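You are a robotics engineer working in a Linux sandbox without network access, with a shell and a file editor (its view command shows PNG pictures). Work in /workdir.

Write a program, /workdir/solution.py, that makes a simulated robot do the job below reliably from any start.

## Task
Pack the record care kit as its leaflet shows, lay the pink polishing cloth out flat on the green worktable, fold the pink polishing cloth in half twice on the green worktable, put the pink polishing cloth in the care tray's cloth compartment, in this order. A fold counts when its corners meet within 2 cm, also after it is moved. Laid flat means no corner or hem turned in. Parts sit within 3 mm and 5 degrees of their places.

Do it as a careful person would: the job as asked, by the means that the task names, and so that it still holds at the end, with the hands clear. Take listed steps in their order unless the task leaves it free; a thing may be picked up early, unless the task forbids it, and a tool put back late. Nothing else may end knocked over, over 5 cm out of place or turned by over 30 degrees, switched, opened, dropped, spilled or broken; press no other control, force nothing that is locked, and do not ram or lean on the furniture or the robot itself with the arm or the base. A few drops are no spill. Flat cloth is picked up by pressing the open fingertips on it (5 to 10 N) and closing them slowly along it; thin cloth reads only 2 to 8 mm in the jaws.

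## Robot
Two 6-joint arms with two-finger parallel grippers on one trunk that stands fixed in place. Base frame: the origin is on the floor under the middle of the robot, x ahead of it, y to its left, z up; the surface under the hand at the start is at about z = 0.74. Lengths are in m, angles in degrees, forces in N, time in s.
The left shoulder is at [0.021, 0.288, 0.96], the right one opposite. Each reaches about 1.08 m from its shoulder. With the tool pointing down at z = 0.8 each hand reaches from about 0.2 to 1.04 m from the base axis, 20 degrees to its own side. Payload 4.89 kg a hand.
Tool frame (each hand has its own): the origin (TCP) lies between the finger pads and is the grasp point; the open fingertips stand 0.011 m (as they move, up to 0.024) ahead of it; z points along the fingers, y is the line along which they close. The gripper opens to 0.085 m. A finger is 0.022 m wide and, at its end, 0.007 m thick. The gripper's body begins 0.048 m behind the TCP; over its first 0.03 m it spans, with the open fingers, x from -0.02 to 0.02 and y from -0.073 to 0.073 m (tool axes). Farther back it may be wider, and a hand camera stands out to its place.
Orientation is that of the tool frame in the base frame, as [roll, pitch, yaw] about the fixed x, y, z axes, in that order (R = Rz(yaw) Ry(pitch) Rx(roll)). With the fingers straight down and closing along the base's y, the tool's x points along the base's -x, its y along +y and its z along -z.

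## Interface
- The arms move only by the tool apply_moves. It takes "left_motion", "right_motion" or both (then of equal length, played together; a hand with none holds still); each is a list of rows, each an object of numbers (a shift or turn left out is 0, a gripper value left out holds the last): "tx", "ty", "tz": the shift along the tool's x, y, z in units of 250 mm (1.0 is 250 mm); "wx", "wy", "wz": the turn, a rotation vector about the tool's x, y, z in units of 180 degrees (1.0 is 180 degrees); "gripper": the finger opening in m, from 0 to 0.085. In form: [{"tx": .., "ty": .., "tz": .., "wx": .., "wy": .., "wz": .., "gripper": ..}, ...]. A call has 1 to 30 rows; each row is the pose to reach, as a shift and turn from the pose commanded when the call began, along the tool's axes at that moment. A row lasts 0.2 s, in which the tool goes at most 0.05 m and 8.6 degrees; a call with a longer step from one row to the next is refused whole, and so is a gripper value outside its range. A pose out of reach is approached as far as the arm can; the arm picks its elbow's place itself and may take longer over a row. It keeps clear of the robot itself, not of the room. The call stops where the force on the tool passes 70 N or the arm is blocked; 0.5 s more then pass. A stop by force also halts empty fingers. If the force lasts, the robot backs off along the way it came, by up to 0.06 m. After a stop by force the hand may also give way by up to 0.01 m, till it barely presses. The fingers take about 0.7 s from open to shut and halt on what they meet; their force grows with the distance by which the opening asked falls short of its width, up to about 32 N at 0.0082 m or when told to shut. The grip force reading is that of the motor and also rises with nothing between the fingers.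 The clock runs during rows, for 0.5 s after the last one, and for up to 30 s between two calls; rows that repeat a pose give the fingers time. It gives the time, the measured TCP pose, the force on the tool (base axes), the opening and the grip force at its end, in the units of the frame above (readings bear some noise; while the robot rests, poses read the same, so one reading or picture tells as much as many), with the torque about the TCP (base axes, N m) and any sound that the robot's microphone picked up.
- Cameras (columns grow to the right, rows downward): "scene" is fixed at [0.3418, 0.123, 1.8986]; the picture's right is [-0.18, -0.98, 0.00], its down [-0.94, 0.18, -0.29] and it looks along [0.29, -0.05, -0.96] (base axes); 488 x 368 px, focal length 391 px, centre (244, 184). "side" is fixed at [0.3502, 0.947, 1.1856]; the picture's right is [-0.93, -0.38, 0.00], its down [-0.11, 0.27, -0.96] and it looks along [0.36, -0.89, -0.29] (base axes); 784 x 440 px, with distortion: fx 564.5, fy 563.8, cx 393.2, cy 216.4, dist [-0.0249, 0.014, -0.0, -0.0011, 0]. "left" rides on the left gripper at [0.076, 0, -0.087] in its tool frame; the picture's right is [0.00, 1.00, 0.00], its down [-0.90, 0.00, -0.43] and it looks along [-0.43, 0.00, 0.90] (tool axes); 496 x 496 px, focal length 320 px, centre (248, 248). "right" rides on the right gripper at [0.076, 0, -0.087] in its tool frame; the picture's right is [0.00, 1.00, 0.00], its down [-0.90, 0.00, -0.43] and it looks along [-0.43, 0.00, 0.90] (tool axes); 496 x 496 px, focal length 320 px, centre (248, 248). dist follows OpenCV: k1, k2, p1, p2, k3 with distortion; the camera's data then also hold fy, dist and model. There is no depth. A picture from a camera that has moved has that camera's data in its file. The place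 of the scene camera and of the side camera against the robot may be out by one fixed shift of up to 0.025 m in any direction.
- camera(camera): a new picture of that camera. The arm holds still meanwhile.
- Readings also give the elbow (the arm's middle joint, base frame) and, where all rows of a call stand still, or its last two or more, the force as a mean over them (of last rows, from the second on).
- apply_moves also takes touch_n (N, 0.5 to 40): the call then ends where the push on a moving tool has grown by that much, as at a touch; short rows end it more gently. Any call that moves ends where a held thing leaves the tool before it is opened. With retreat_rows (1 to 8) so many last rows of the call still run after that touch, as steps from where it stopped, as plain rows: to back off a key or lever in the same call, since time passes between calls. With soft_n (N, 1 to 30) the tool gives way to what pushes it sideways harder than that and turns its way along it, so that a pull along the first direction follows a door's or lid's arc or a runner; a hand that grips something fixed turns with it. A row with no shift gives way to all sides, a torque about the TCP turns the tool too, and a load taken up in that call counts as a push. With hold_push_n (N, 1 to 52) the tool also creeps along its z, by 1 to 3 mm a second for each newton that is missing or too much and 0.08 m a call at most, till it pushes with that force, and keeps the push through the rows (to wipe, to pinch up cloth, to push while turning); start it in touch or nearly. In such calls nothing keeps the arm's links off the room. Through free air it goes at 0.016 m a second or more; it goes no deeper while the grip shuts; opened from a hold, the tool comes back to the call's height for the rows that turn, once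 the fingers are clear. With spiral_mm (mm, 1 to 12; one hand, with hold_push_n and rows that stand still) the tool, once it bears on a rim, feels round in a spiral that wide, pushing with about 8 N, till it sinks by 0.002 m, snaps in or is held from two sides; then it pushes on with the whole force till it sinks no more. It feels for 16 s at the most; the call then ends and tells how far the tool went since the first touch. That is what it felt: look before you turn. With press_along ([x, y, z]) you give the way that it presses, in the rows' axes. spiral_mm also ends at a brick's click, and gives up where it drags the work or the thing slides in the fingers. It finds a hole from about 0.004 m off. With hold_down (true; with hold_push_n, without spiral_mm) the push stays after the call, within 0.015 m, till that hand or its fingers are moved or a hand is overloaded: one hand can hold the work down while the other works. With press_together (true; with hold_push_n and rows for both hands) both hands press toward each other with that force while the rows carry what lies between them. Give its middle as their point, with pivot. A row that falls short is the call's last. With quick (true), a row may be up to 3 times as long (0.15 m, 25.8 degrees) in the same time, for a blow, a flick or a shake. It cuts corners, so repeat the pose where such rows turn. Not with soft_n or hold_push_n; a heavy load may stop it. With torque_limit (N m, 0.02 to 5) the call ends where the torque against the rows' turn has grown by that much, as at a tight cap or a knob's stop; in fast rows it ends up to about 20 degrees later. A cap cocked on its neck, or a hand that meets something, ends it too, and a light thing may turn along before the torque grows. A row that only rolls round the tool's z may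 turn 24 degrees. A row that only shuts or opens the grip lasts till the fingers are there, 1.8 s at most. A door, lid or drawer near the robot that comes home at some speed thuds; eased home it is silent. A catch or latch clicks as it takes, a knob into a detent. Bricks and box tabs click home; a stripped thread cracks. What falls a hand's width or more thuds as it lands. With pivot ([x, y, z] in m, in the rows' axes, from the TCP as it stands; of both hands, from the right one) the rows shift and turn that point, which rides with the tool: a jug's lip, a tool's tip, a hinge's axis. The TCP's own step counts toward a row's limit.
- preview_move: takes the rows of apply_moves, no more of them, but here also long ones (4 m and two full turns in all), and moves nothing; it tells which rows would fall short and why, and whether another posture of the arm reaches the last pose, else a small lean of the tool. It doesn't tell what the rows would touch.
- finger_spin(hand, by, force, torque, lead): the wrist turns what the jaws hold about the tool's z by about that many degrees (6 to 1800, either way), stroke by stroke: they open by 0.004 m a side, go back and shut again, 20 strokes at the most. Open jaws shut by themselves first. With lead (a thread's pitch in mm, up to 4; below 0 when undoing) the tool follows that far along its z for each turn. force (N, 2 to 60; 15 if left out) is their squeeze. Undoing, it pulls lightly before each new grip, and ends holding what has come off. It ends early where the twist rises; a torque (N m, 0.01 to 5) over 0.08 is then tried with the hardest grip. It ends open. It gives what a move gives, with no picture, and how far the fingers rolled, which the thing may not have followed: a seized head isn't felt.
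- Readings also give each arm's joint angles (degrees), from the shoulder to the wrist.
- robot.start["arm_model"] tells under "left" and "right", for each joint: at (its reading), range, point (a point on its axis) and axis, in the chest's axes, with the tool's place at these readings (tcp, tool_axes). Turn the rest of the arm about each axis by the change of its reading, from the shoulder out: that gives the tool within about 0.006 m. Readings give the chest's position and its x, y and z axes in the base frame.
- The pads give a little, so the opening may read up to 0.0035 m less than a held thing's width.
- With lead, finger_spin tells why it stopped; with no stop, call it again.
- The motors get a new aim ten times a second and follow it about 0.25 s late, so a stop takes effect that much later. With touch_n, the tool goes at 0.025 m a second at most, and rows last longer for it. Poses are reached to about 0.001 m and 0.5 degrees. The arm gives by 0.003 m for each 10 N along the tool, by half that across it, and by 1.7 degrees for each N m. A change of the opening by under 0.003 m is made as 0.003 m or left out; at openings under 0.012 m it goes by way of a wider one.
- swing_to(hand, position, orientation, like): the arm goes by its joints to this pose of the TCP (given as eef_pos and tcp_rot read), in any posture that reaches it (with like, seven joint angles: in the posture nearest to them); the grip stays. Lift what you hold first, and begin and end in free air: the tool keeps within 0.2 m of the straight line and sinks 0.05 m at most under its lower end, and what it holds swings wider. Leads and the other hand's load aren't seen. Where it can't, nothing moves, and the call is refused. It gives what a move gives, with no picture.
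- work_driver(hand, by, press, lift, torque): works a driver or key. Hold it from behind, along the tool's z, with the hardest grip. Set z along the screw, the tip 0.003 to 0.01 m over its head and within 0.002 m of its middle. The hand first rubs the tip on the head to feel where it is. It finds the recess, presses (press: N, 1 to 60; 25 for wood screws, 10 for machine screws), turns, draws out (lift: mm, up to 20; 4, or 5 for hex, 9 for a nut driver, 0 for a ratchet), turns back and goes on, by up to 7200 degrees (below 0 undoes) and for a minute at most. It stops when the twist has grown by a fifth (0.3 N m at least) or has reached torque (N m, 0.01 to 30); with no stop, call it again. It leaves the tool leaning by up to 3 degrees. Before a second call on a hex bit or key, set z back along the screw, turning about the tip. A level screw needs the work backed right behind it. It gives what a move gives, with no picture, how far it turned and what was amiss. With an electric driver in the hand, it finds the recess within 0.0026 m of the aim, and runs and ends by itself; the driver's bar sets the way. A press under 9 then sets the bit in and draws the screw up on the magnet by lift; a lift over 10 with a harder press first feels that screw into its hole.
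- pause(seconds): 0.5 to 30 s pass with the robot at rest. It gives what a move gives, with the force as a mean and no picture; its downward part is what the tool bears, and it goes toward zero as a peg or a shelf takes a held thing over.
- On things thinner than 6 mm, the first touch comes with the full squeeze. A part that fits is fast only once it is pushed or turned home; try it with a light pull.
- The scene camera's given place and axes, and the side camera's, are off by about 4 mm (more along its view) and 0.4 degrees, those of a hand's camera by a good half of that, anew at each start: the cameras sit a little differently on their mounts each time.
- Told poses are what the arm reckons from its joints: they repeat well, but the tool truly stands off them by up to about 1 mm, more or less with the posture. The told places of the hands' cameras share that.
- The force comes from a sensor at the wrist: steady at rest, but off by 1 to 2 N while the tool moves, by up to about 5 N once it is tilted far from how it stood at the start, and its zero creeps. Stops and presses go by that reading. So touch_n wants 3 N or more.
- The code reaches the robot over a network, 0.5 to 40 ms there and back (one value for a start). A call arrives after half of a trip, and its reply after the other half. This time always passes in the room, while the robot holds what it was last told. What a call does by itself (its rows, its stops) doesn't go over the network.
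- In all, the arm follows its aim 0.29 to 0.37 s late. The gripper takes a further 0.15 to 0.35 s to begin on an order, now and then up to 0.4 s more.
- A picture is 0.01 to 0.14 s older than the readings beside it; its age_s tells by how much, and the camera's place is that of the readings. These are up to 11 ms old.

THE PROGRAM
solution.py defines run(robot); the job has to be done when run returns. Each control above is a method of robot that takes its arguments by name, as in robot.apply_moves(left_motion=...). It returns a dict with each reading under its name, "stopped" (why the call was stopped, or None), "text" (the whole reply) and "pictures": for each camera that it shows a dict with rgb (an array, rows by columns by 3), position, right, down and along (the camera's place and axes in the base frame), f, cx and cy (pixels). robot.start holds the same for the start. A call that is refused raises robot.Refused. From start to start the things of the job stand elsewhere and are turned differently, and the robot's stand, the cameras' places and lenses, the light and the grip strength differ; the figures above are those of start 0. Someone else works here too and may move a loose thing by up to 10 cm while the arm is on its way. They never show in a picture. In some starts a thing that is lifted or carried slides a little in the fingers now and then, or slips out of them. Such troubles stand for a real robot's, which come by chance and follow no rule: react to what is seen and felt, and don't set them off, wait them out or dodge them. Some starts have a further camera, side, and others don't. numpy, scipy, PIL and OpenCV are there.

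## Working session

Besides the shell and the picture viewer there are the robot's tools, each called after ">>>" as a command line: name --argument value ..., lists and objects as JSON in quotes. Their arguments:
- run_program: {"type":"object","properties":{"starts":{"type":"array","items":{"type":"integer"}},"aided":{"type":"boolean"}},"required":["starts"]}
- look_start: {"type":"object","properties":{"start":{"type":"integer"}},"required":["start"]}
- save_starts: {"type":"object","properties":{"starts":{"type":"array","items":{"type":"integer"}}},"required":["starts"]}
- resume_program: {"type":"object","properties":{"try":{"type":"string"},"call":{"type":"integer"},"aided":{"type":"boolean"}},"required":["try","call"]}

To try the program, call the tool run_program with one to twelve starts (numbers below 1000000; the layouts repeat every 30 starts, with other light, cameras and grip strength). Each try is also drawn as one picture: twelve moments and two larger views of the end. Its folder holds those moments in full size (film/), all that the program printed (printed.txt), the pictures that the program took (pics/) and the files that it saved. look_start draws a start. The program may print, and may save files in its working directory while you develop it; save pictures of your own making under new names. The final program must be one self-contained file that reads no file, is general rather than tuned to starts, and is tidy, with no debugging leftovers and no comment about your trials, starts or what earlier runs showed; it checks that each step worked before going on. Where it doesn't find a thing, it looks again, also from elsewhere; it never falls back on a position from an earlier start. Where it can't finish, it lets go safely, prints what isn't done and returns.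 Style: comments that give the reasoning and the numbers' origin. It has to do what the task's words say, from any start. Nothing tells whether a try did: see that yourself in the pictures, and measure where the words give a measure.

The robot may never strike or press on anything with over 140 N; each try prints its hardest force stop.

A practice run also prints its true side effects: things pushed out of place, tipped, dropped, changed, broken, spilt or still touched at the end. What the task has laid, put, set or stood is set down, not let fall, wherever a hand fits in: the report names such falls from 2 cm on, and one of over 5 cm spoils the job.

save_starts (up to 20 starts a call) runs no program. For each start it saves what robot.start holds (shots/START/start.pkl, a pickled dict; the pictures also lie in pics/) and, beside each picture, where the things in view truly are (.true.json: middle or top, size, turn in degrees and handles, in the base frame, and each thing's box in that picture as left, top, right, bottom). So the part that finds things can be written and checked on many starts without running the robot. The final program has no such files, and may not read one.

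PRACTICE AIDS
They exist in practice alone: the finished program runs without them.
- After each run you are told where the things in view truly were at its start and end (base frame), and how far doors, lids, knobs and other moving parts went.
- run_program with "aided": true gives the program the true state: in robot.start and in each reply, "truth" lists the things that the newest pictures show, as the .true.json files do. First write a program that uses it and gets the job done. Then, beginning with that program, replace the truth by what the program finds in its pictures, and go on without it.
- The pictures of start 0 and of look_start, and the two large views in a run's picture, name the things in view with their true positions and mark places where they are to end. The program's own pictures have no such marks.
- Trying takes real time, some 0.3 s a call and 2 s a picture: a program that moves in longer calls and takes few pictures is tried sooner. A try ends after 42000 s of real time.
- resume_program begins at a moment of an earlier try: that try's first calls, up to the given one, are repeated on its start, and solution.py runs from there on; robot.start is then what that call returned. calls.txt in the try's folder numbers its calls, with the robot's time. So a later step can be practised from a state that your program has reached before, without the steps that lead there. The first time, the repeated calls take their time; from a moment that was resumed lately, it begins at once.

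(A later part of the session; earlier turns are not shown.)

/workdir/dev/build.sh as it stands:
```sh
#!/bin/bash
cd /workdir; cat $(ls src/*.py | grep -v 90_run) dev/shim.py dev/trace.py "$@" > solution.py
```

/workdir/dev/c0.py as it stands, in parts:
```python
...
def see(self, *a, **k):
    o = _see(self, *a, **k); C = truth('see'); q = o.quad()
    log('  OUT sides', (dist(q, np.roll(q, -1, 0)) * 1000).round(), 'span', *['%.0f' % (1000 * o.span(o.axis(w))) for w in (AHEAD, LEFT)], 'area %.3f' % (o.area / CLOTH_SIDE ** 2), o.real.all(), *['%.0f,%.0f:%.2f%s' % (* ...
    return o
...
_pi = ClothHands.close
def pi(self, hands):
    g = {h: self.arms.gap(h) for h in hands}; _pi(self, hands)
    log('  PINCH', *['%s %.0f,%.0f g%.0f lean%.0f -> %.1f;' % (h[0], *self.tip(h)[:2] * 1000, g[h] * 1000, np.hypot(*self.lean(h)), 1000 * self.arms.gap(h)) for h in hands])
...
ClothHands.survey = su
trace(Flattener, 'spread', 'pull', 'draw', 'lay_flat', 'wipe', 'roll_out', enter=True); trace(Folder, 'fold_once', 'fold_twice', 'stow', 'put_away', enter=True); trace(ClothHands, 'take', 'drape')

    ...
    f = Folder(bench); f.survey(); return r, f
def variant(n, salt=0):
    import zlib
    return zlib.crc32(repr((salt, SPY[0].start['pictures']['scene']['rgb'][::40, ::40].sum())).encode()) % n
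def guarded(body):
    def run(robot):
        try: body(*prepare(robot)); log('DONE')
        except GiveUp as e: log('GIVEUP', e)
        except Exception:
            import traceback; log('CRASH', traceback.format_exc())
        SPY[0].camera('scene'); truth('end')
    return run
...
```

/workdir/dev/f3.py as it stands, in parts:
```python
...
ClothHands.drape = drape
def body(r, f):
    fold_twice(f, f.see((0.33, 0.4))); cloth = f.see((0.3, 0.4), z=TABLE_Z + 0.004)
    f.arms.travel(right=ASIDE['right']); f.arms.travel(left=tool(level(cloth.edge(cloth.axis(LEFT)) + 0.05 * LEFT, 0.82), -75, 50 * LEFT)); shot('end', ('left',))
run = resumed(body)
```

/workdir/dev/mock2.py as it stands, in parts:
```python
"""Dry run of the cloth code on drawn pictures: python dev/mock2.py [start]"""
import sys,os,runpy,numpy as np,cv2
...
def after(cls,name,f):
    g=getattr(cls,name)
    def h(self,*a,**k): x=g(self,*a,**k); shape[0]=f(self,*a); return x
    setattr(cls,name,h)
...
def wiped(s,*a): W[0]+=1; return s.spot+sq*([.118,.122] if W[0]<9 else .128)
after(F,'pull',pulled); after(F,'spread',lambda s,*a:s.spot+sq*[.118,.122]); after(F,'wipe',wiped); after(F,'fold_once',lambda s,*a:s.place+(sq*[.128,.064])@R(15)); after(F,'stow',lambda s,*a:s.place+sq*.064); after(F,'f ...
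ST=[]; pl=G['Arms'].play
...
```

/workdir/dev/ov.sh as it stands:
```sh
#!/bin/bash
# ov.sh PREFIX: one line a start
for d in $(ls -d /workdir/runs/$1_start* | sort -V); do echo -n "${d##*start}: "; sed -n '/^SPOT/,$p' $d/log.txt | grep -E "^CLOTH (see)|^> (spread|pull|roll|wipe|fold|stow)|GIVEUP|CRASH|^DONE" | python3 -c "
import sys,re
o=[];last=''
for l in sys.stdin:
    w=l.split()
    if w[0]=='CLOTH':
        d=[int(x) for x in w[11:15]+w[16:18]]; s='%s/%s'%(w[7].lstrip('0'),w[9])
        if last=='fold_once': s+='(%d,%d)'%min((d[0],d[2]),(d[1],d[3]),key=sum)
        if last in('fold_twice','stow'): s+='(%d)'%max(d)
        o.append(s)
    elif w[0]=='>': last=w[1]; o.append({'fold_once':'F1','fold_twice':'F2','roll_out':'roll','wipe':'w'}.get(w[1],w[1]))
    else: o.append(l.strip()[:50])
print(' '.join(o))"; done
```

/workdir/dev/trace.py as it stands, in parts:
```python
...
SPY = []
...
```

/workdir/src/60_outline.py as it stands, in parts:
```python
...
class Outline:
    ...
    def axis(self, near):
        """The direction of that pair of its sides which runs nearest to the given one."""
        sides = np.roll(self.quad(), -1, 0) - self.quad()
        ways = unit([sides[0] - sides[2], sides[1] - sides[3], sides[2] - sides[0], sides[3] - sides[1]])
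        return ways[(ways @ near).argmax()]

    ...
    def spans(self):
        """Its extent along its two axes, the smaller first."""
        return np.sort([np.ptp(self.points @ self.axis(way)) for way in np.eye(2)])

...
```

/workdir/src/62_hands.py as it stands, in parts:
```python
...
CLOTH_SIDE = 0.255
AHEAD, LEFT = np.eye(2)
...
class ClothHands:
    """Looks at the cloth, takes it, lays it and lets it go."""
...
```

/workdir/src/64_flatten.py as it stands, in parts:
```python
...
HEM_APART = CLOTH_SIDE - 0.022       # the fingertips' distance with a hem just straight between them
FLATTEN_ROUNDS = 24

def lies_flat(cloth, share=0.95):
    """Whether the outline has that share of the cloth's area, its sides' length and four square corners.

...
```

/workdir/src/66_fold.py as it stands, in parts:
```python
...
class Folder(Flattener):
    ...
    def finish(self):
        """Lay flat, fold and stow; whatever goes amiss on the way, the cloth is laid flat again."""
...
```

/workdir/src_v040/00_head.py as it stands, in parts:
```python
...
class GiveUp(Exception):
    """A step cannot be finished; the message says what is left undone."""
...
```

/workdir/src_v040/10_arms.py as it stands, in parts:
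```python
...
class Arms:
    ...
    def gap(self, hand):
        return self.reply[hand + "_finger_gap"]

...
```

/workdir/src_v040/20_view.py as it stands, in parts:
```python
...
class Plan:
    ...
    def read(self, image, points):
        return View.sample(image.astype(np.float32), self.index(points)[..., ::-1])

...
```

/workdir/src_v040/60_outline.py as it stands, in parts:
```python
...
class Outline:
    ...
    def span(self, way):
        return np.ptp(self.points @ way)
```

```bash
cd /workdir && python - <<'E'
import re
s=open('src/64_flatten.py').read()
s=s.replace("FLATTEN_ROUNDS = 24\n\ndef lies_flat","FLATTEN_ROUNDS = 24\n\n\ndef lies_flat")
open('src/64_flatten.py','w').write(s)
s=open('dev/c0.py').read()
s=s.replace("*['%.0f' % (1000 * o.span(o.axis(w))) for w in (AHEAD, LEFT)]","(1000 * o.spans()).round()")
s=s.replace("def pi(self, hands):\n    g = {h: self.arms.gap(h) for h in hands}; _pi(self, hands)","def pi(self, hands, force):\n    g = {h: self.arms.gap(h) for h in hands}; _pi(self, hands, force)")
s=s.replace(", 'wipe', 'roll_out'","")
s=s.replace("'area %.3f' % (o.area / CLOTH_SIDE ** 2), o.real.all(),","'area %.3f' % (o.area / CLOTH_SIDE ** 2), 'FLAT' * bool(lies_flat(o)), o.real.all(),")
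s=s.replace("""def variant(n""","""def variant(n""")
open('dev/c0.py','w').write(s)
open('dev/c2.py','w').write('''def body(r, f):
    f.survey = lambda: None
    f.finish()
run = guarded(body)
''')
s=open('dev/mock2.py').read()
s=s.replace("after(F,'spread',lambda s,*a:s.spot+sq*[.118,.122]); after(F,'wipe',wiped); ","after(F,'spread',wiped); ").replace("W[0]<9","W[0]<3")
open('dev/mock2.py','w').write(s)
E
dev/build.sh dev/c0.py dev/c2.py && for n in 0 12 5; do python dev/mock2.py $n; done; grep -vE "^ \[" /tmp/mock/log.txt | cut -c1-170 | tail -50; cat dev/mock.py
```

```text
0 sim time 681 max stretch 0.98
12 sim time 710 max stretch 0.989
5 sim time 686 max stretch 0.968
CLOTH letgo 630,474,1 673,396,1 744,309,1 552,339,1 open 0.32 top 62 d 89 112 194 156 x 201 134
< draw left,45,True -> None
< pull ([ 0.513 -0.028],[-1. -0.],180,0,0) -> True
CLOTH see 630,474,1 673,396,1 744,309,1 552,339,1 open 0.32 top 62 d 89 112 194 156 x 201 134
  OUT sides [203. 202.  76. 201.] span [207. 207.] area 0.432  True 499,341:0.93- 691,274:0.87- 480,141:0.86- 675,206:0.54- 549,125:0.52-
> spread {left,right},{left,right},[-1. -0.]
  PINCH l 506,331 g60 lean0 -> 1.6; r 547,138 g60 lean0 -> 1.6;
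< take  -> True
CLOTH hanging 630,474,1 673,396,1 744,309,1 552,339,1 open 0.32 top 62 d 89 112 194 156 x 201 134
  GRIP l:2/290 r:2/334 233 [-1. -0.]
< drape (left,right),[-1. -0.],0.245,0.045 -> True
CLOTH letgo 630,474,1 673,396,1 744,309,1 552,339,1 open 0.32 top 62 d 89 112 194 156 x 201 134
< spread {left,right},{left,right},[-1. -0.] -> None
CLOTH see 630,474,1 673,396,1 744,309,1 552,339,1 open 0.32 top 62 d 89 112 194 156 x 201 134
  OUT sides [257. 256. 257. 256.] span [257. 257.] area 1.009 FLAT True 708,377:0.87- 452,379:0.87- 708,122:0.85- 452,123:0.84-
< lay_flat  -> .
> fold_once 
  PINCH l 580,368 g46 lean0 -> 1.6; r 580,132 g46 lean0 -> 1.6;
< take  -> True
CLOTH hanging 630,474,1 673,396,1 744,309,1 552,339,1 open 0.32 top 62 d 89 112 194 156 x 201 134
  GRIP l:1/134 r:3/178 236 [ 0.2588 -0.9659]
< drape (left,right),[ 0.259 -0.966],0.115,0.055 -> True
CLOTH letgo 630,474,1 673,396,1 744,309,1 552,339,1 open 0.32 top 62 d 89 112 194 156 x 201 134
< fold_once  -> None
CLOTH see 630,474,1 673,396,1 744,309,1 552,339,1 open 0.32 top 62 d 89 112 194 156 x 201 134
  OUT sides [129. 255. 129. 257.] span [129. 257.] area 0.505  True 684,354:0.88- 437,289:0.87- 718,231:0.87- 470,164:0.87-
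> fold_twice 
  PINCH l 562,317 g46 lean0 -> 1.6; r 592,206 g46 lean5 -> 1.6;
< take 20 -> True
CLOTH hanging 630,474,1 673,396,1 744,309,1 552,339,1 open 0.32 top 62 d 89 112 194 156 x 201 134
  GRIP l:1/150 r:2/171 114 [-0.966  -0.2587]
< drape (left,right),[-0.966 -0.259],0.115,0.055 -> True
CLOTH letgo 630,474,1 673,396,1 744,309,1 552,339,1 open 0.32 top 62 d 89 112 194 156 x 201 134
< fold_twice  -> None
CLOTH see 630,474,1 673,396,1 744,309,1 552,339,1 open 0.32 top 62 d 89 112 194 156 x 201 134
  OUT sides [128. 129. 127. 128.] span [128. 129.] area 0.250  True 611,324:0.88- 488,292:0.87- 520,168:0.87- 643,201:0.87-
> put_away 
> stow 
  PINCH r 604,312 g64 lean8 -> 1.6;
< take  -> True
CLOTH hanging 630,474,1 673,396,1 744,309,1 552,339,1 open 0.32 top 62 d 89 112 194 156 x 201 134
  GRIP r:3/499 738 [0.7071 0.7071]
< drape (right),[0.707 0.707],0.165,0.025 -> True
CLOTH letgo 630,474,1 673,396,1 744,309,1 552,339,1 open 0.32 top 62 d 89 112 194 156 x 201 134
< stow  -> None
CLOTH see 630,474,1 673,396,1 744,309,1 552,339,1 open 0.32 top 62 d 89 112 194 156 x 201 134
  OUT sides [121. 121. 121. 122.] span [120. 121.] area 0.223  True 516,-88:0.88- 516,32:0.88- 637,-88:0.88- 637,32:0.88-
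< put_away  -> False
GIVEUP the cloth does not lie neatly folded in its compartment
CLOTH end 630,474,1 673,396,1 744,309,1 552,339,1 open 0.32 top 62 d 89 112 194 156 x 201 134
"""Kinematic stand-in for dry runs: python dev/mock.py [start]"""
import sys,os,pickle,runpy,numpy as np
from scipy.spatial.transform import Rotation as Rot
sys.path.insert(0,'/workdir'); os.chdir('/workdir')
from t1 import truth
class Refused(Exception): pass
class Robot:
    Refused=Refused
    def __init__(s,n):
        s.start=pickle.load(open(f'/workdir/shots/{n}/start.pkl','rb')); s.truth=list(truth(n).values()); s.start['truth']=s.truth
        s.p={h:np.array(s.start[h+'_eef_pos']) for h in('left','right')}
        s.R={h:Rot.from_euler('xyz',s.start[h+'_tcp_rot'],degrees=True).as_matrix() for h in s.p}; s.g={h:.085 for h in s.p}; s.t=0
    def reply(s):
        r=dict(stopped=None,text='',time=round(s.t,1))
        for h in s.p:
            r[h+'_eef_pos']=s.p[h].round(4).tolist(); r[h+'_tcp_rot']=Rot.from_matrix(s.R[h]).as_euler('xyz',degrees=True).round(1).tolist()
            r[h+'_ft_force']=[0,0,0.]; r[h+'_torque']=[0,0,0.]; r[h+'_finger_gap']=max(s.g[h],0.0016); r[h+'_grip_force']=0
        return r
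    def apply_moves(s,left_motion=None,right_motion=None,quick=False,**kw):
        if left_motion and right_motion: assert len(left_motion)==len(right_motion)
        for h,rows in(('left',left_motion),('right',right_motion)):
            if not rows: continue
            assert len(rows)<=30
            p0,R0=np.zeros(3),Rot.identity()
            for r in rows:
                p=np.array([r.get(k,0) for k in('tx','ty','tz')])*.25; R=Rot.from_rotvec(np.array([r.get(k,0) for k in('wx','wy','wz')])*np.pi)
                m=3 if quick else 1
                assert np.linalg.norm(p-p0)<=.05*m+1e-9,('step',np.linalg.norm(p-p0)); assert np.degrees((R0.inv()*R).magnitude())<=8.6*m,('turn',np.degrees((R0.inv()*R).magnitude()))
                p0,R0=p,R; s.g[h]=r.get('gripper',s.g[h]); assert 0<=s.g[h]<=.085
            s.p[h]=s.p[h]+s.R[h]@p0; s.R[h]=s.R[h]@R0.as_matrix()
        s.t+=.5+.2*len(left_motion or right_motion)
        return s.reply()
    def preview_move(s,**kw): return dict(text='',stopped=None)
    def pause(s,seconds): s.t+=seconds; return s.reply()
    def camera(s,camera):
        p=dict(s.start['pictures'][camera])
        if camera in s.p:
            R=s.R[camera]; p.update(position=s.p[camera]+R@[.076,0,-.087],right=R[:,1],down=R@[-.903,0,-.43],along=R@[-.43,0,.903])
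        return dict(pictures={camera:p},truth=s.truth,stopped=None,text='')
if __name__=='__main__':
    r=Robot(int(sys.argv[1]) if len(sys.argv)>1 else 0); os.makedirs('/tmp/mock',exist_ok=True); os.chdir('/tmp/mock')
    runpy.run_path('/workdir/solution.py')['run'](r); print('mock ok, sim time',round(r.t))
```

```bash
cd /workdir && cat >> dev/c0.py <<'E'
LIMIT = [4800]
_see2 = ClothHands.see
def see2(self, *a, **k):
    if _time.time() - SPY[0].t0 > LIMIT[0] and SPY[0].tag.startswith('lay_flat'):
        _see2(self, *a, **k); raise GiveUp('dev time')
    return _see2(self, *a, **k)
ClothHands.see = see2
E
dev/build.sh dev/c0.py dev/c2.py && python dev/mock2.py 3
```

```text
3 sim time 685 max stretch 0.968
```

>>> run_program --starts '[1,3,5,7,9,12,15,18,21,24,27,28]' --aided true

```text
start 1: the program ran to its end; ended at 760 s after 396 calls; force stops 0; side effects: none; picture: runs/046_start1/film.png
truly, at the start (base frame, m): record care tray middle [0.677, -0.2, 0.761], turned -90.0 degrees; blue cleaner bottle middle [0.556, 0.121, 0.788], turned 67.0 degrees; orange cleaner bottle middle [0.53, -0.385, 0.776], turned -93.0 degrees; yellow stylus brush middle [0.53, -0.082, 0.774], turned -90.0 degrees; silver record weight middle [0.446, -0.027, 0.768], turned 152.0 degrees; black stylus scale middle [0.465, -0.365, 0.76], turned -84.0 degrees; walnut record brush middle [0.461, -0.23, 0.765], turned -104.0 degrees; green bubble level middle [0.478, -0.118, 0.76], turned -64.0 degrees; brass spindle adapter middle [0.53, -0.31, 0.765], turned -88.0 degrees; red stylus box middle [0.53, -0.148, 0.762], turned -85.0 degrees; purple stylus gel pot middle [0.533, -0.232, 0.762], turned -95.0 degrees; pink polishing cloth middle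 [0.75, 0.341, 0.758], its own corners [[0.762, 0.466, 0.76], [0.75, 0.364, 0.741], [0.83, 0.269, 0.741], [0.659, 0.335, 0.741]], 32% lying open; green worktable top [0.72, -0.18, 0.74], turned -90.0 degrees; care tray's cloth compartment top [0.677, -0.079, 0.755], turned -90.0 degrees; beige work board middle [0.605, -0.2, 0.744], turned -90.0 degrees; yellow kids t-shirt middle [0.833, -0.736, 0.772], its own corners (two of the hem, then the upper outer ends) [[0.754, -0.74, 0.741], [0.826, -0.732, 0.741], [0.882, -0.834, 0.741], [0.778, -0.659, 0.741]], the middle of its top edge [0.917, -0.758, 0.745], 20% lying open
truly, at the end (base frame, m): record care tray middle [0.677, -0.2, 0.761], turned -90.0 degrees; blue cleaner bottle middle [0.735, -0.255, 0.802], turned 80.0 degrees; orange cleaner bottle middle [0.53, -0.385, 0.776], turned -93.0 degrees; yellow stylus brush middle [0.53, -0.082, 0.774], turned -90.0 degrees; silver record weight middle [0.675, -0.265, 0.774], turned 157.0 degrees; black stylus scale middle [0.465, -0.365, 0.76], turned -84.0 degrees; walnut record brush middle [0.461, -0.23, 0.765], turned -104.0 degrees; green bubble level middle [0.478, -0.118, 0.76], turned -64.0 degrees; brass spindle adapter middle [0.53, -0.31, 0.765], turned -88.0 degrees; red stylus box middle [0.53, -0.148, 0.762], turned -85.0 degrees; purple stylus gel pot middle [0.533, -0.232, 0.762], turned -95.0 degrees; pink polishing cloth middle [0.595, 0.207, 0.743], its own corners [[0.705, 0.324, 0.755], [0.711, 0.089, 0.741], [0.47, 0.079, 0.741], [0.484, 0.306, 0.741]], 94% lying open; green worktable top [0.72, -0.18, 0.74], turned -90.0 degrees; care tray's cloth compartment top [0.677, -0.079, 0.755], turned -90.0 degrees

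start 3: the program ran to its end; ended at 483 s after 260 calls; force stops 0; side effects: none; picture: runs/046_start3/film.png
truly, at the start (base frame, m): record care tray middle [0.677, -0.15, 0.761], turned -90.0 degrees; blue cleaner bottle middle [0.611, 0.141, 0.788], turned 48.0 degrees; orange cleaner bottle middle [0.53, -0.335, 0.776], turned -93.0 degrees; yellow stylus brush middle [0.53, -0.068, 0.774], turned -18.0 degrees; silver record weight middle [0.502, 0.06, 0.768], turned 12.0 degrees; black stylus scale middle [0.461, -0.389, 0.757], turned 47.0 degrees; walnut record brush middle [0.465, -0.19, 0.765], turned -94.0 degrees; green bubble level middle [0.489, -0.051, 0.76], turned -180.0 degrees; brass spindle adapter middle [0.529, -0.281, 0.765], turned -137.0 degrees; red stylus box middle [0.527, -0.126, 0.762], turned 167.0 degrees; purple stylus gel pot middle [0.533, -0.182, 0.762], turned -95.0 degrees; pink polishing cloth middle [0.74, 0.424, 0.757], its own corners [[0.738, 0.53, 0.741], [0.739, 0.445, 0.741], [0.821, 0.36, 0.741], [0.644, 0.418, 0.741]], 32% lying open; green worktable top [0.72, -0.13, 0.74], turned -90.0 degrees; care tray's cloth compartment top [0.677, -0.029, 0.755], turned -90.0 degrees; beige work board middle [0.605, -0.15, 0.744], turned -90.0 degrees
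truly, at the end (base frame, m): record care tray middle [0.677, -0.15, 0.761], turned -90.0 degrees; blue cleaner bottle middle [0.736, -0.205, 0.802], turned 62.0 degrees; orange cleaner bottle middle [0.53, -0.335, 0.776], turned -93.0 degrees; yellow stylus brush middle [0.53, -0.068, 0.774], turned -18.0 degrees; silver record weight middle [0.675, -0.215, 0.774], turned 11.0 degrees; black stylus scale middle [0.461, -0.389, 0.757], turned 47.0 degrees; walnut record brush middle [0.465, -0.19, 0.765], turned -94.0 degrees; green bubble level middle [0.489, -0.051, 0.76], turned -180.0 degrees; brass spindle adapter middle [0.529, -0.281, 0.765], turned -137.0 degrees; red stylus box middle [0.527, -0.126, 0.762], turned 167.0 degrees; purple stylus gel pot middle [0.533, -0.182, 0.762], turned -95.0 degrees; pink polishing cloth middle [0.677, -0.027, 0.763], its own corners [[0.74, 0.03, 0.781], [0.737, 0.027, 0.766], [0.734, 0.029, 0.764], [0.72, 0.014, 0.756]], 24% lying open; green worktable top [0.72, -0.13, 0.74], turned -90.0 degrees; care tray's cloth compartment top [0.677, -0.029, 0.755], turned -90.0 degrees; beige work board middle [0.605, -0.15, 0.744], turned -90.0 degrees

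start 5: the program ran to its end; ended at 453 s after 259 calls; force stops 0; side effects: none; picture: runs/046_start5/film.png
truly, at the start (base frame, m): record care tray middle [0.577, -0.15, 0.761], turned -90.0 degrees; blue cleaner bottle middle [0.45, 0.159, 0.788], turned -166.0 degrees; orange cleaner bottle middle [0.43, -0.335, 0.776], turned -93.0 degrees; yellow stylus brush middle [0.456, -0.012, 0.774], turned -178.0 degrees; silver record weight middle [0.316, -0.002, 0.765], turned 1.0 degrees; black stylus scale middle [0.356, -0.36, 0.76], turned -13.0 degrees; walnut record brush middle [0.365, -0.19, 0.765], turned -94.0 degrees; green bubble level middle [0.39, -0.098, 0.76], turned -35.0 degrees; brass spindle adapter middle [0.43, -0.26, 0.765], turned -88.0 degrees; red stylus box middle [0.448, -0.098, 0.762], turned -121.0 degrees; purple stylus gel pot middle [0.433, -0.182, 0.762], turned -95.0 degrees; pink polishing cloth middle [0.65, 0.363, 0.757], its own corners [[0.63, 0.474, 0.741], [0.673, 0.396, 0.741], [0.744, 0.309, 0.741], [0.552, 0.339, 0.741]], 32% lying open; green worktable top [0.62, -0.13, 0.74], turned -90.0 degrees; care tray's cloth compartment top [0.577, -0.029, 0.755], turned -90.0 degrees; beige work board middle [0.505, -0.15, 0.744], turned -90.0 degrees; care kit leaflet middle [0.999, 0.277, 0.975], turned -89.0 degrees
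truly, at the end (base frame, m): record care tray middle [0.577, -0.15, 0.761], turned -90.0 degrees; blue cleaner bottle middle [0.635, -0.205, 0.802], turned -150.0 degrees; orange cleaner bottle middle [0.43, -0.335, 0.776], turned -93.0 degrees; yellow stylus brush middle [0.456, -0.012, 0.774], turned -178.0 degrees; silver record weight middle [0.575, -0.215, 0.774], turned 3.0 degrees; black stylus scale middle [0.356, -0.36, 0.76], turned -13.0 degrees; walnut record brush middle [0.365, -0.19, 0.765], turned -94.0 degrees; green bubble level middle [0.39, -0.098, 0.76], turned -35.0 degrees; brass spindle adapter middle [0.43, -0.26, 0.765], turned -88.0 degrees; red stylus box middle [0.448, -0.098, 0.762], turned -121.0 degrees; purple stylus gel pot middle [0.433, -0.182, 0.762], turned -95.0 degrees; pink polishing cloth middle [0.579, -0.032, 0.765], its own corners [[0.626, 0.028, 0.765], [0.633, 0.028, 0.775], [0.639, 0.024, 0.764], [0.635, 0.025, 0.765]], 24% lying open; green worktable top [0.62, -0.13, 0.74], turned -90.0 degrees; care tray's cloth compartment top [0.577, -0.029, 0.755], turned -90.0 degrees; beige work board middle [0.505, -0.15, 0.744], turned -90.0 degrees

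start 7: the program ran to its end; ended at 714 s after 368 calls; force stops 0; side effects: none; picture: runs/046_start7/film.png
truly, at the start (base frame, m): record care tray middle [0.677, -0.1, 0.761], turned -90.0 degrees; blue cleaner bottle middle [0.518, 0.159, 0.788], turned -105.0 degrees; orange cleaner bottle middle [0.525, -0.298, 0.776], turned -48.0 degrees; yellow stylus brush middle [0.53, 0.018, 0.774], turned -90.0 degrees; silver record weight middle [0.432, 0.099, 0.768], turned -173.0 degrees; black stylus scale middle [0.465, -0.265, 0.76], turned -84.0 degrees; walnut record brush middle [0.465, -0.14, 0.765], turned -94.0 degrees; green bubble level middle [0.421, -0.02, 0.757], turned 103.0 degrees; brass spindle adapter middle [0.538, -0.235, 0.765], turned -179.0 degrees; red stylus box middle [0.53, -0.048, 0.762], turned -85.0 degrees; purple stylus gel pot middle [0.528, -0.117, 0.762], turned 1.0 degrees; pink polishing cloth middle [0.834, 0.44, 0.758], its own corners [[0.802, 0.539, 0.741], [0.857, 0.484, 0.741], [0.927, 0.426, 0.741], [0.761, 0.377, 0.741]], 28% lying open; green worktable top [0.72, -0.08, 0.74], turned -90.0 degrees; care tray's cloth compartment top [0.677, 0.021, 0.755], turned -90.0 degrees; beige work board middle [0.605, -0.1, 0.744], turned -90.0 degrees
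truly, at the end (base frame, m): record care tray middle [0.677, -0.1, 0.761], turned -90.0 degrees; blue cleaner bottle middle [0.735, -0.155, 0.802], turned -89.0 degrees; orange cleaner bottle middle [0.525, -0.298, 0.776], turned -48.0 degrees; yellow stylus brush middle [0.53, 0.018, 0.774], turned -90.0 degrees; silver record weight middle [0.675, -0.164, 0.774], turned -179.0 degrees; black stylus scale middle [0.465, -0.265, 0.76], turned -84.0 degrees; walnut record brush middle [0.465, -0.14, 0.765], turned -94.0 degrees; green bubble level middle [0.421, -0.02, 0.757], turned 103.0 degrees; brass spindle adapter middle [0.538, -0.235, 0.765], turned -179.0 degrees; red stylus box middle [0.53, -0.048, 0.762], turned -85.0 degrees; purple stylus gel pot middle [0.528, -0.117, 0.762], turned 1.0 degrees; pink polishing cloth middle [0.611, 0.291, 0.757], its own corners [[0.562, 0.303, 0.741], [0.759, 0.347, 0.742], [0.594, 0.297, 0.746], [0.478, 0.205, 0.742]], 42% lying open; green worktable top [0.72, -0.08, 0.74], turned -90.0 degrees; care tray's cloth compartment top [0.677, 0.021, 0.755], turned -90.0 degrees

start 9: the program ran to its end; ended at 311 s after 177 calls; force stops 0; side effects: none; picture: runs/046_start9/film.png
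truly, at the start (base frame, m): record care tray middle [0.577, -0.25, 0.761], turned -90.0 degrees; blue cleaner bottle middle [0.423, -0.055, 0.796], turned 121.0 degrees; orange cleaner bottle middle [0.431, -0.419, 0.776], turned -133.0 degrees; yellow stylus brush middle [0.43, -0.132, 0.774], turned -90.0 degrees; silver record weight middle [0.4, 0.058, 0.759], turned 44.0 degrees; black stylus scale middle [0.38, -0.484, 0.757], turned 29.0 degrees; walnut record brush middle [0.365, -0.29, 0.765], turned -94.0 degrees; green bubble level middle [0.385, -0.143, 0.76], turned 99.0 degrees; brass spindle adapter middle [0.43, -0.36, 0.765], turned -88.0 degrees; red stylus box middle [0.43, -0.198, 0.762], turned -85.0 degrees; purple stylus gel pot middle [0.433, -0.282, 0.762], turned -95.0 degrees; pink polishing cloth middle [0.631, 0.319, 0.759], its own corners [[0.598, 0.409, 0.741], [0.633, 0.339, 0.741], [0.733, 0.284, 0.741], [0.546, 0.272, 0.741]], 31% lying open; green worktable top [0.62, -0.23, 0.74], turned -90.0 degrees; care tray's cloth compartment top [0.577, -0.129, 0.755], turned -90.0 degrees; beige work board middle [0.505, -0.25, 0.744], turned -90.0 degrees; care kit leaflet middle [0.998, 0.191, 0.975], turned -88.0 degrees
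truly, at the end (base frame, m): record care tray middle [0.577, -0.25, 0.761], turned -90.0 degrees; blue cleaner bottle middle [0.635, -0.305, 0.802], turned 135.0 degrees; orange cleaner bottle middle [0.431, -0.419, 0.776], turned -133.0 degrees; yellow stylus brush middle [0.43, -0.132, 0.774], turned -90.0 degrees; silver record weight middle [0.575, -0.315, 0.774], turned 46.0 degrees; black stylus scale middle [0.38, -0.484, 0.757], turned 29.0 degrees; walnut record brush middle [0.365, -0.29, 0.765], turned -94.0 degrees; green bubble level middle [0.385, -0.143, 0.76], turned 99.0 degrees; brass spindle adapter middle [0.43, -0.36, 0.765], turned -88.0 degrees; red stylus box middle [0.43, -0.198, 0.762], turned -85.0 degrees; purple stylus gel pot middle [0.433, -0.282, 0.762], turned -95.0 degrees; pink polishing cloth middle [0.578, -0.13, 0.761], its own corners [[0.634, -0.066, 0.778], [0.635, -0.071, 0.765], [0.633, -0.067, 0.766], [0.622, -0.066, 0.756]], 26% lying open; green worktable top [0.62, -0.23, 0.74], turned -90.0 degrees; care tray's cloth compartment top [0.577, -0.129, 0.755], turned -90.0 degrees; beige work board middle [0.505, -0.25, 0.744], turned -90.0 degrees

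start 12: the program ran to its end; ended at 490 s after 325 calls; force stops 0; side effects: none; picture: runs/046_start12/film.png
truly, at the start (base frame, m): record care tray middle [0.534, -0.21, 0.761], turned 95.0 degrees; blue cleaner bottle middle [0.466, 0.149, 0.788], turned -174.0 degrees; orange cleaner bottle middle [0.38, -0.335, 0.776], turned -93.0 degrees; yellow stylus brush middle [0.366, -0.007, 0.774], turned -1.0 degrees; silver record weight middle [0.306, 0.046, 0.768], turned -168.0 degrees; black stylus scale middle [0.315, -0.315, 0.76], turned -84.0 degrees; walnut record brush middle [0.315, -0.19, 0.765], turned -94.0 degrees; green bubble level middle [0.289, -0.069, 0.76], turned 53.0 degrees; brass spindle adapter middle [0.38, -0.26, 0.765], turned -88.0 degrees; red stylus box middle [0.38, -0.098, 0.762], turned -85.0 degrees; purple stylus gel pot middle [0.383, -0.182, 0.762], turned -95.0 degrees; pink polishing cloth middle [0.549, 0.414, 0.759], its own corners [[0.546, 0.527, 0.743], [0.581, 0.445, 0.741], [0.633, 0.349, 0.741], [0.474, 0.373, 0.741]], 30% lying open; green worktable top [0.57, -0.13, 0.74], turned -90.0 degrees; care tray's cloth compartment top [0.544, -0.33, 0.755], turned 95.0 degrees; beige work board middle [0.455, -0.15, 0.744], turned -90.0 degrees
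truly, at the end (base frame, m): record care tray middle [0.534, -0.21, 0.761], turned 95.0 degrees; orange cleaner bottle middle [0.38, -0.335, 0.776], turned -93.0 degrees; yellow stylus brush middle [0.366, -0.007, 0.774], turned -1.0 degrees; silver record weight middle [0.531, -0.145, 0.774], turned -177.0 degrees; black stylus scale middle [0.315, -0.315, 0.76], turned -84.0 degrees; walnut record brush middle [0.315, -0.19, 0.765], turned -94.0 degrees; green bubble level middle [0.289, -0.069, 0.76], turned 53.0 degrees; brass spindle adapter middle [0.38, -0.26, 0.765], turned -88.0 degrees; red stylus box middle [0.38, -0.098, 0.762], turned -85.0 degrees; purple stylus gel pot middle [0.383, -0.182, 0.762], turned -95.0 degrees; pink polishing cloth middle [0.604, 0.224, 0.748], its own corners [[0.469, 0.122, 0.756], [0.564, 0.275, 0.743], [0.772, 0.293, 0.744], [0.558, 0.24, 0.742]], 51% lying open; care tray's cloth compartment top [0.544, -0.33, 0.755], turned 95.0 degrees; care kit leaflet middle [0.956, 0.309, 0.975], turned -90.0 degrees; beige work board middle [0.455, -0.15, 0.744], turned -90.0 degrees

start 15: the program ran to its end; ended at 784 s after 430 calls; force stops 0; side effects: none; picture: runs/046_start15/film.png
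truly, at the start (base frame, m): record care tray middle [0.627, -0.239, 0.761], turned -89.0 degrees; blue cleaner bottle middle [0.475, -0.029, 0.796], turned -9.0 degrees; orange cleaner bottle middle [0.482, -0.425, 0.776], turned -92.0 degrees; yellow stylus brush middle [0.479, -0.122, 0.774], turned -89.0 degrees; silver record weight middle [0.401, -0.028, 0.768], turned -152.0 degrees; black stylus scale middle [0.41, -0.469, 0.758], turned 39.0 degrees; walnut record brush middle [0.416, -0.281, 0.765], turned -93.0 degrees; green bubble level middle [0.371, -0.189, 0.757], turned -117.0 degrees; brass spindle adapter middle [0.482, -0.35, 0.765], turned -87.0 degrees; red stylus box middle [0.48, -0.188, 0.762], turned -84.0 degrees; purple stylus gel pot middle [0.484, -0.272, 0.762], turned -94.0 degrees; pink polishing cloth middle [0.701, 0.292, 0.759], its own corners [[0.699, 0.399, 0.741], [0.713, 0.31, 0.741], [0.784, 0.222, 0.741], [0.629, 0.262, 0.741]], 30% lying open; green worktable top [0.67, -0.23, 0.74], turned -90.0 degrees; care tray's cloth compartment top [0.626, -0.118, 0.755], turned -89.0 degrees; beige work board middle [0.555, -0.239, 0.744], turned -89.0 degrees; care kit leaflet middle [1.053, 0.193, 0.975], turned -90.0 degrees
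truly, at the end (base frame, m): record care tray middle [0.627, -0.239, 0.761], turned -89.0 degrees; blue cleaner bottle middle [0.686, -0.292, 0.802], turned 1.0 degrees; orange cleaner bottle middle [0.482, -0.425, 0.776], turned -92.0 degrees; yellow stylus brush middle [0.479, -0.122, 0.774], turned -89.0 degrees; silver record weight middle [0.626, -0.303, 0.774], turned -156.0 degrees; black stylus scale middle [0.41, -0.469, 0.758], turned 39.0 degrees; walnut record brush middle [0.416, -0.281, 0.765], turned -93.0 degrees; green bubble level middle [0.371, -0.189, 0.757], turned -117.0 degrees; brass spindle adapter middle [0.482, -0.35, 0.765], turned -87.0 degrees; red stylus box middle [0.48, -0.188, 0.762], turned -84.0 degrees; purple stylus gel pot middle [0.484, -0.272, 0.762], turned -94.0 degrees; pink polishing cloth middle [0.553, 0.162, 0.747], its own corners [[0.653, 0.292, 0.743], [0.667, 0.057, 0.746], [0.456, 0.1, 0.741], [0.444, 0.23, 0.741]], 73% lying open; green worktable top [0.67, -0.23, 0.74], turned -90.0 degrees; care tray's cloth compartment top [0.626, -0.118, 0.755], turned -89.0 degrees

start 18: the program ran to its end; ended at 708 s after 381 calls; force stops 0; side effects: none; picture: runs/046_start18/film.png
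truly, at the start (base frame, m): record care tray middle [0.577, -0.2, 0.761], turned -90.0 degrees; blue cleaner bottle middle [0.342, -0.064, 0.796], turned 169.0 degrees; orange cleaner bottle middle [0.43, -0.385, 0.776], turned -93.0 degrees; yellow stylus brush middle [0.456, -0.088, 0.774], turned -86.0 degrees; silver record weight middle [0.357, 0.027, 0.767], turned 42.0 degrees; black stylus scale middle [0.365, -0.433, 0.758], turned -65.0 degrees; walnut record brush middle [0.365, -0.24, 0.765], turned -94.0 degrees; green bubble level middle [0.365, -0.125, 0.76], turned -91.0 degrees; brass spindle adapter middle [0.43, -0.31, 0.765], turned -88.0 degrees; red stylus box middle [0.43, -0.148, 0.762], turned -85.0 degrees; purple stylus gel pot middle [0.433, -0.232, 0.762], turned -95.0 degrees; pink polishing cloth middle [0.684, 0.341, 0.757], its own corners [[0.651, 0.445, 0.741], [0.697, 0.396, 0.748], [0.798, 0.308, 0.741], [0.592, 0.284, 0.741]], 34% lying open; green worktable top [0.62, -0.18, 0.74], turned -90.0 degrees; care tray's cloth compartment top [0.577, -0.079, 0.755], turned -90.0 degrees; beige work board middle [0.505, -0.2, 0.744], turned -90.0 degrees
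truly, at the end (base frame, m): record care tray middle [0.577, -0.2, 0.761], turned -90.0 degrees; blue cleaner bottle middle [0.635, -0.255, 0.802], turned 178.0 degrees; orange cleaner bottle middle [0.43, -0.385, 0.776], turned -93.0 degrees; yellow stylus brush middle [0.456, -0.088, 0.774], turned -86.0 degrees; silver record weight middle [0.575, -0.265, 0.774], turned 47.0 degrees; black stylus scale middle [0.365, -0.433, 0.758], turned -65.0 degrees; walnut record brush middle [0.365, -0.24, 0.765], turned -94.0 degrees; green bubble level middle [0.365, -0.125, 0.76], turned -91.0 degrees; brass spindle adapter middle [0.43, -0.31, 0.765], turned -88.0 degrees; red stylus box middle [0.43, -0.148, 0.762], turned -85.0 degrees; purple stylus gel pot middle [0.433, -0.232, 0.762], turned -95.0 degrees; pink polishing cloth middle [0.65, 0.21, 0.754], its own corners [[0.588, 0.221, 0.741], [0.683, 0.322, 0.751], [0.59, 0.241, 0.747], [0.694, 0.092, 0.741]], 43% lying open; green worktable top [0.62, -0.18, 0.74], turned -90.0 degrees; care tray's cloth compartment top [0.577, -0.079, 0.755], turned -90.0 degrees

start 21: the program ran to its end; ended at 695 s after 364 calls; force stops 0; side effects: none; picture: runs/046_start21/film.png
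truly, at the start (base frame, m): record care tray middle [0.677, -0.15, 0.761], turned -90.0 degrees; blue cleaner bottle middle [0.475, 0.14, 0.758], turned -178.0 degrees; orange cleaner bottle middle [0.53, -0.335, 0.776], turned -93.0 degrees; yellow stylus brush middle [0.523, -0.01, 0.774], turned -2.0 degrees; silver record weight middle [0.601, 0.123, 0.759], turned 86.0 degrees; black stylus scale middle [0.465, -0.315, 0.76], turned -84.0 degrees; walnut record brush middle [0.465, -0.19, 0.765], turned -94.0 degrees; green bubble level middle [0.418, -0.024, 0.756], turned -60.0 degrees; brass spindle adapter middle [0.53, -0.26, 0.765], turned -88.0 degrees; red stylus box middle [0.53, -0.098, 0.762], turned -85.0 degrees; purple stylus gel pot middle [0.539, -0.174, 0.762], turned -9.0 degrees; pink polishing cloth middle [0.772, 0.362, 0.758], its own corners [[0.782, 0.467, 0.741], [0.788, 0.376, 0.741], [0.846, 0.293, 0.741], [0.676, 0.363, 0.741]], 31% lying open; green worktable top [0.72, -0.13, 0.74], turned -90.0 degrees; care tray's cloth compartment top [0.677, -0.029, 0.755], turned -90.0 degrees; beige work board middle [0.605, -0.15, 0.744], turned -90.0 degrees; care kit leaflet middle [1.102, 0.312, 0.975], turned -91.0 degrees
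truly, at the end (base frame, m): record care tray middle [0.677, -0.15, 0.761], turned -90.0 degrees; blue cleaner bottle middle [0.735, -0.205, 0.802], turned -149.0 degrees; orange cleaner bottle middle [0.53, -0.335, 0.776], turned -93.0 degrees; yellow stylus brush middle [0.523, -0.01, 0.774], turned -2.0 degrees; silver record weight middle [0.675, -0.215, 0.774], turned 82.0 degrees; black stylus scale middle [0.465, -0.315, 0.76], turned -84.0 degrees; walnut record brush middle [0.465, -0.19, 0.765], turned -94.0 degrees; green bubble level middle [0.418, -0.024, 0.756], turned -60.0 degrees; brass spindle adapter middle [0.53, -0.26, 0.765], turned -88.0 degrees; red stylus box middle [0.53, -0.098, 0.762], turned -85.0 degrees; purple stylus gel pot middle [0.539, -0.174, 0.762], turned -9.0 degrees; pink polishing cloth middle [0.545, 0.257, 0.744], its own corners [[0.44, 0.123, 0.741], [0.46, 0.363, 0.743], [0.643, 0.397, 0.748], [0.68, 0.147, 0.741]], 86% lying open; green worktable top [0.72, -0.13, 0.74], turned -90.0 degrees; care tray's cloth compartment top [0.677, -0.029, 0.755], turned -90.0 degrees

start 24: the program ran to its end; ended at 715 s after 393 calls; force stops 0; side effects: none; picture: runs/046_start24/film.png
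truly, at the start (base frame, m): record care tray middle [0.627, -0.25, 0.761], turned -90.0 degrees; blue cleaner bottle middle [0.546, 0.056, 0.788], turned 120.0 degrees; orange cleaner bottle middle [0.501, -0.409, 0.776], turned -39.0 degrees; yellow stylus brush middle [0.48, -0.132, 0.774], turned -90.0 degrees; silver record weight middle [0.394, -0.043, 0.768], turned 144.0 degrees; black stylus scale middle [0.445, -0.481, 0.758], turned -64.0 degrees; walnut record brush middle [0.415, -0.29, 0.765], turned -94.0 degrees; green bubble level middle [0.369, -0.156, 0.756], turned 53.0 degrees; brass spindle adapter middle [0.48, -0.36, 0.765], turned -88.0 degrees; red stylus box middle [0.49, -0.181, 0.762], turned -42.0 degrees; purple stylus gel pot middle [0.483, -0.282, 0.762], turned -95.0 degrees; pink polishing cloth middle [0.692, 0.345, 0.759], its own corners [[0.659, 0.446, 0.741], [0.69, 0.363, 0.741], [0.786, 0.303, 0.741], [0.634, 0.316, 0.741]], 28% lying open; green worktable top [0.67, -0.23, 0.74], turned -90.0 degrees; care tray's cloth compartment top [0.627, -0.129, 0.755], turned -90.0 degrees; beige work board middle [0.555, -0.25, 0.744], turned -90.0 degrees
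truly, at the end (base frame, m): record care tray middle [0.627, -0.25, 0.761], turned -90.0 degrees; blue cleaner bottle middle [0.685, -0.305, 0.802], turned 138.0 degrees; orange cleaner bottle middle [0.501, -0.409, 0.776], turned -39.0 degrees; yellow stylus brush middle [0.48, -0.132, 0.774], turned -90.0 degrees; silver record weight middle [0.625, -0.314, 0.774], turned 137.0 degrees; black stylus scale middle [0.445, -0.481, 0.758], turned -64.0 degrees; walnut record brush middle [0.415, -0.29, 0.765], turned -94.0 degrees; green bubble level middle [0.369, -0.156, 0.756], turned 53.0 degrees; brass spindle adapter middle [0.48, -0.36, 0.765], turned -88.0 degrees; red stylus box middle [0.49, -0.181, 0.762], turned -42.0 degrees; purple stylus gel pot middle [0.483, -0.282, 0.762], turned -95.0 degrees; pink polishing cloth middle [0.568, 0.085, 0.755], its own corners [[0.473, 0.02, 0.745], [0.505, 0.063, 0.752], [0.692, 0.113, 0.741], [0.59, 0.141, 0.757]], 29% lying open; green worktable top [0.67, -0.23, 0.74], turned -90.0 degrees; care tray's cloth compartment top [0.627, -0.129, 0.755], turned -90.0 degrees; care kit leaflet middle [1.045, 0.22, 0.975], turned -90.0 degrees

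start 27: the program ran to its end; ended at 703 s after 390 calls; force stops 0; side effects: none; picture: runs/046_start27/film.png
truly, at the start (base frame, m): record care tray middle [0.627, -0.2, 0.761], turned -90.0 degrees; blue cleaner bottle middle [0.431, 0.144, 0.788], turned 63.0 degrees; orange cleaner bottle middle [0.488, -0.399, 0.776], turned 5.0 degrees; yellow stylus brush middle [0.48, -0.082, 0.774], turned -90.0 degrees; silver record weight middle [0.519, 0.099, 0.759], turned 47.0 degrees; black stylus scale middle [0.415, -0.442, 0.756], turned -147.0 degrees; walnut record brush middle [0.415, -0.24, 0.765], turned -94.0 degrees; green bubble level middle [0.373, -0.13, 0.757], turned -163.0 degrees; brass spindle adapter middle [0.48, -0.31, 0.765], turned -88.0 degrees; red stylus box middle [0.48, -0.148, 0.762], turned -85.0 degrees; purple stylus gel pot middle [0.483, -0.232, 0.762], turned -95.0 degrees; pink polishing cloth middle [0.692, 0.347, 0.76], its own corners [[0.701, 0.459, 0.741], [0.699, 0.364, 0.741], [0.774, 0.281, 0.741], [0.594, 0.339, 0.742]], 32% lying open; green worktable top [0.67, -0.18, 0.74], turned -90.0 degrees; care tray's cloth compartment top [0.627, -0.079, 0.755], turned -90.0 degrees; beige work board middle [0.555, -0.2, 0.744], turned -90.0 degrees
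truly, at the end (base frame, m): record care tray middle [0.627, -0.2, 0.761], turned -90.0 degrees; blue cleaner bottle middle [0.685, -0.255, 0.802], turned 77.0 degrees; orange cleaner bottle middle [0.488, -0.399, 0.776], turned 5.0 degrees; yellow stylus brush middle [0.48, -0.082, 0.774], turned -90.0 degrees; silver record weight middle [0.625, -0.265, 0.774], turned 47.0 degrees; black stylus scale middle [0.415, -0.442, 0.756], turned -147.0 degrees; walnut record brush middle [0.415, -0.24, 0.765], turned -94.0 degrees; green bubble level middle [0.373, -0.13, 0.757], turned -163.0 degrees; brass spindle adapter middle [0.48, -0.31, 0.765], turned -88.0 degrees; red stylus box middle [0.48, -0.148, 0.762], turned -85.0 degrees; purple stylus gel pot middle [0.483, -0.232, 0.762], turned -95.0 degrees; pink polishing cloth middle [0.621, 0.178, 0.746], its own corners [[0.561, 0.079, 0.755], [0.685, 0.094, 0.741], [0.714, 0.323, 0.75], [0.48, 0.266, 0.755]], 80% lying open; care tray's cloth compartment top [0.627, -0.079, 0.755], turned -90.0 degrees

start 28: the program ran to its end; ended at 768 s after 422 calls; force stops 0; side effects: none; picture: runs/046_start28/film.png
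truly, at the start (base frame, m): record care tray middle [0.62, -0.322, 0.761], turned 88.0 degrees; blue cleaner bottle middle [0.474, 0.126, 0.788], turned -115.0 degrees; orange cleaner bottle middle [0.489, -0.342, 0.776], turned 34.0 degrees; yellow stylus brush middle [0.484, -0.027, 0.774], turned -91.0 degrees; silver record weight middle [0.373, 0.142, 0.759], turned 5.0 degrees; black stylus scale middle [0.435, -0.363, 0.76], turned -85.0 degrees; walnut record brush middle [0.416, -0.184, 0.765], turned -95.0 degrees; green bubble level middle [0.418, -0.069, 0.76], turned -92.0 degrees; brass spindle adapter middle [0.479, -0.255, 0.765], turned -89.0 degrees; red stylus box middle [0.486, -0.122, 0.762], turned -24.0 degrees; purple stylus gel pot middle [0.484, -0.177, 0.762], turned -96.0 degrees; pink polishing cloth middle [0.744, 0.413, 0.757], its own corners [[0.705, 0.526, 0.741], [0.757, 0.467, 0.743], [0.851, 0.405, 0.741], [0.665, 0.339, 0.741]], 35% lying open; green worktable top [0.67, -0.13, 0.74], turned -90.0 degrees; care tray's cloth compartment top [0.617, -0.442, 0.755], turned 88.0 degrees; beige work board middle [0.556, -0.146, 0.744], turned -91.0 degrees; care kit leaflet middle [1.045, 0.289, 0.975], turned -89.0 degrees
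truly, at the end (base frame, m): record care tray middle [0.62, -0.322, 0.761], turned 88.0 degrees; blue cleaner bottle middle [0.564, -0.264, 0.802], turned 92.0 degrees; orange cleaner bottle middle [0.489, -0.342, 0.776], turned 34.0 degrees; yellow stylus brush middle [0.484, -0.027, 0.774], turned -91.0 degrees; silver record weight middle [0.625, -0.256, 0.774], turned 12.0 degrees; black stylus scale middle [0.435, -0.363, 0.76], turned -85.0 degrees; walnut record brush middle [0.416, -0.184, 0.765], turned -95.0 degrees; green bubble level middle [0.418, -0.069, 0.76], turned -92.0 degrees; brass spindle adapter middle [0.479, -0.255, 0.765], turned -89.0 degrees; red stylus box middle [0.486, -0.122, 0.762], turned -24.0 degrees; purple stylus gel pot middle [0.484, -0.177, 0.762], turned -96.0 degrees; pink polishing cloth middle [0.568, 0.252, 0.744], its own corners [[0.46, 0.382, 0.752], [0.686, 0.367, 0.741], [0.651, 0.126, 0.741], [0.444, 0.136, 0.746]], 89% lying open; green worktable top [0.67, -0.13, 0.74], turned -90.0 degrees; care tray's cloth compartment top [0.617, -0.442, 0.755], turned 88.0 degrees
```

```bash
cd /workdir && dev/ov.sh 046
```

```text
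1: .32/56 pull .81/21 spread .94/17 spread .97/15 F1 .52/13(8,4) F2 .29/29(59) .29/29(59) pull .27/37 spread .46/26 pull .36/33 spread .66/42 spread .92/17 spread .89/28 spread .93/17 spread .93/22 spread .92/17 spread .95/17 spread .92/17 spread .92/17 spread .94/18 GIVEUP dev time
3: .32/61 pull .76/23 spread .93/17 spread .95/20 spread .86/30 spread .92/26 spread .92/21 spread .96/21 spread 1.0/11 F1 .53/12(6,4) F2 .27/30(37) stow .24/43(36) DONE
5: .32/62 pull .94/21 spread .96/18 spread .91/27 spread .97/17 spread .93/26 spread .97/16 spread .96/19 spread .98/17 F1 .52/10(3,2) F2 .27/15(12) stow .24/46(14) DONE
7: .28/50 pull .83/24 spread .99/11 F1 .52/12(7,6) F2 .29/29(49) .29/29(49) pull .3/31 spread .26/47 pull .35/49 spread .37/50 pull .28/50 spread .39/38 pull .36/35 spread .43/30 pull .48/36 spread .24/48 pull .26/50 pull .24/43 spread .24/53 pull .42/48 GIVEUP dev time
9: .31/62 pull .82/21 spread .91/20 spread .91/28 spread .99/9 F1 .52/12(3,2) F2 .27/16(13) stow .26/40(25) DONE
12: .3/64 pull .34/37 spread .44/31 pull .49/36 spread .7/37 spread .96/16 spread .94/16 spread .95/14 pull .51/28 spread .51/28 spread .51/28 spread .51/28 spread .51/28 spread .51/28 spread .51/28 spread .51/28 spread .51/28 spread .51/28 spread .51/28 spread .51/28 spread .51/28 spread .51/28 spread .51/28 spread .51/28 spread GIVEUP the cloth could not be laid flat
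15: .3/57 pull .8/18 spread .98/18 spread .95/19 spread .93/30 spread .95/17 spread .92/28 spread .93/21 spread .92/28 spread .92/23 spread .93/25 spread .92/23 spread .95/18 spread .91/27 spread .98/15 F1 .52/12(5,5) F2 .29/27(46) .29/27(46) pull .29/31 spread .51/29 pull .42/47 spread .73/33 GIVEUP dev time
18: .34/61 pull .83/32 spread .9/24 spread .97/18 F1 .51/15(14,3) F2 .26/27(27) stow .24/51(61) .24/51(61) pull pull pull pull pull pull .28/36 spread .34/34 pull .4/31 spread .42/40 pull .37/50 spread .61/37 spread .68/41 spread .68/40 spread .88/22 spread .82/31 pull .52/34 spread .43/44 GIVEUP dev time
21: .31/64 pull .81/21 spread .97/17 F1 .52/11(3,4) F2 .29/27(42) .29/27(42) pull .25/34 spread .22/51 pull .27/41 spread .33/41 pull .47/48 spread .45/43 pull .51/39 spread .53/32 spread .56/40 spread .82/24 spread .86/27 spread .86/22 GIVEUP dev time
24: .28/66 pull .76/22 spread .97/21 spread .9/30 spread .88/30 spread .96/13 spread .95/24 spread .97/17 F1 .51/12(2,3) F2 .26/19(20) stow .28/52(86) .28/52(86) pull .54/41 spread .41/41 pull .42/44 spread .65/30 spread .8/26 spread .82/27 spread .77/28 spread .29/48 GIVEUP dev time
27: .32/62 pull .81/21 spread .91/21 spread 1.0/11 F1 .52/12(8,4) F2 .27/23(26) stow .29/58(193) .29/58(193) pull pull pull pull pull pull pull .25/50 spread .27/42 pull .27/39 spread .43/42 pull .58/38 spread .54/38 spread .54/38 spread .5/39 spread .5/39 spread .39/43 pull .57/33 spread .84/30 spread .8/28 GIVEUP dev time
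28: .35/55 pull .74/35 spread .7/31 spread .7/31 spread .7/31 pull .79/29 spread .92/20 spread .98/12 F1 .52/13(4,4) F2 .27/23(24) stow .26/64(152) .26/64(152) pull pull pull .24/51 pull .43/37 spread .54/38 spread .81/31 spread .71/37 spread .74/30 spread .8/24 spread .79/33 spread .84/28 spread .89/23 GIVEUP dev time
```

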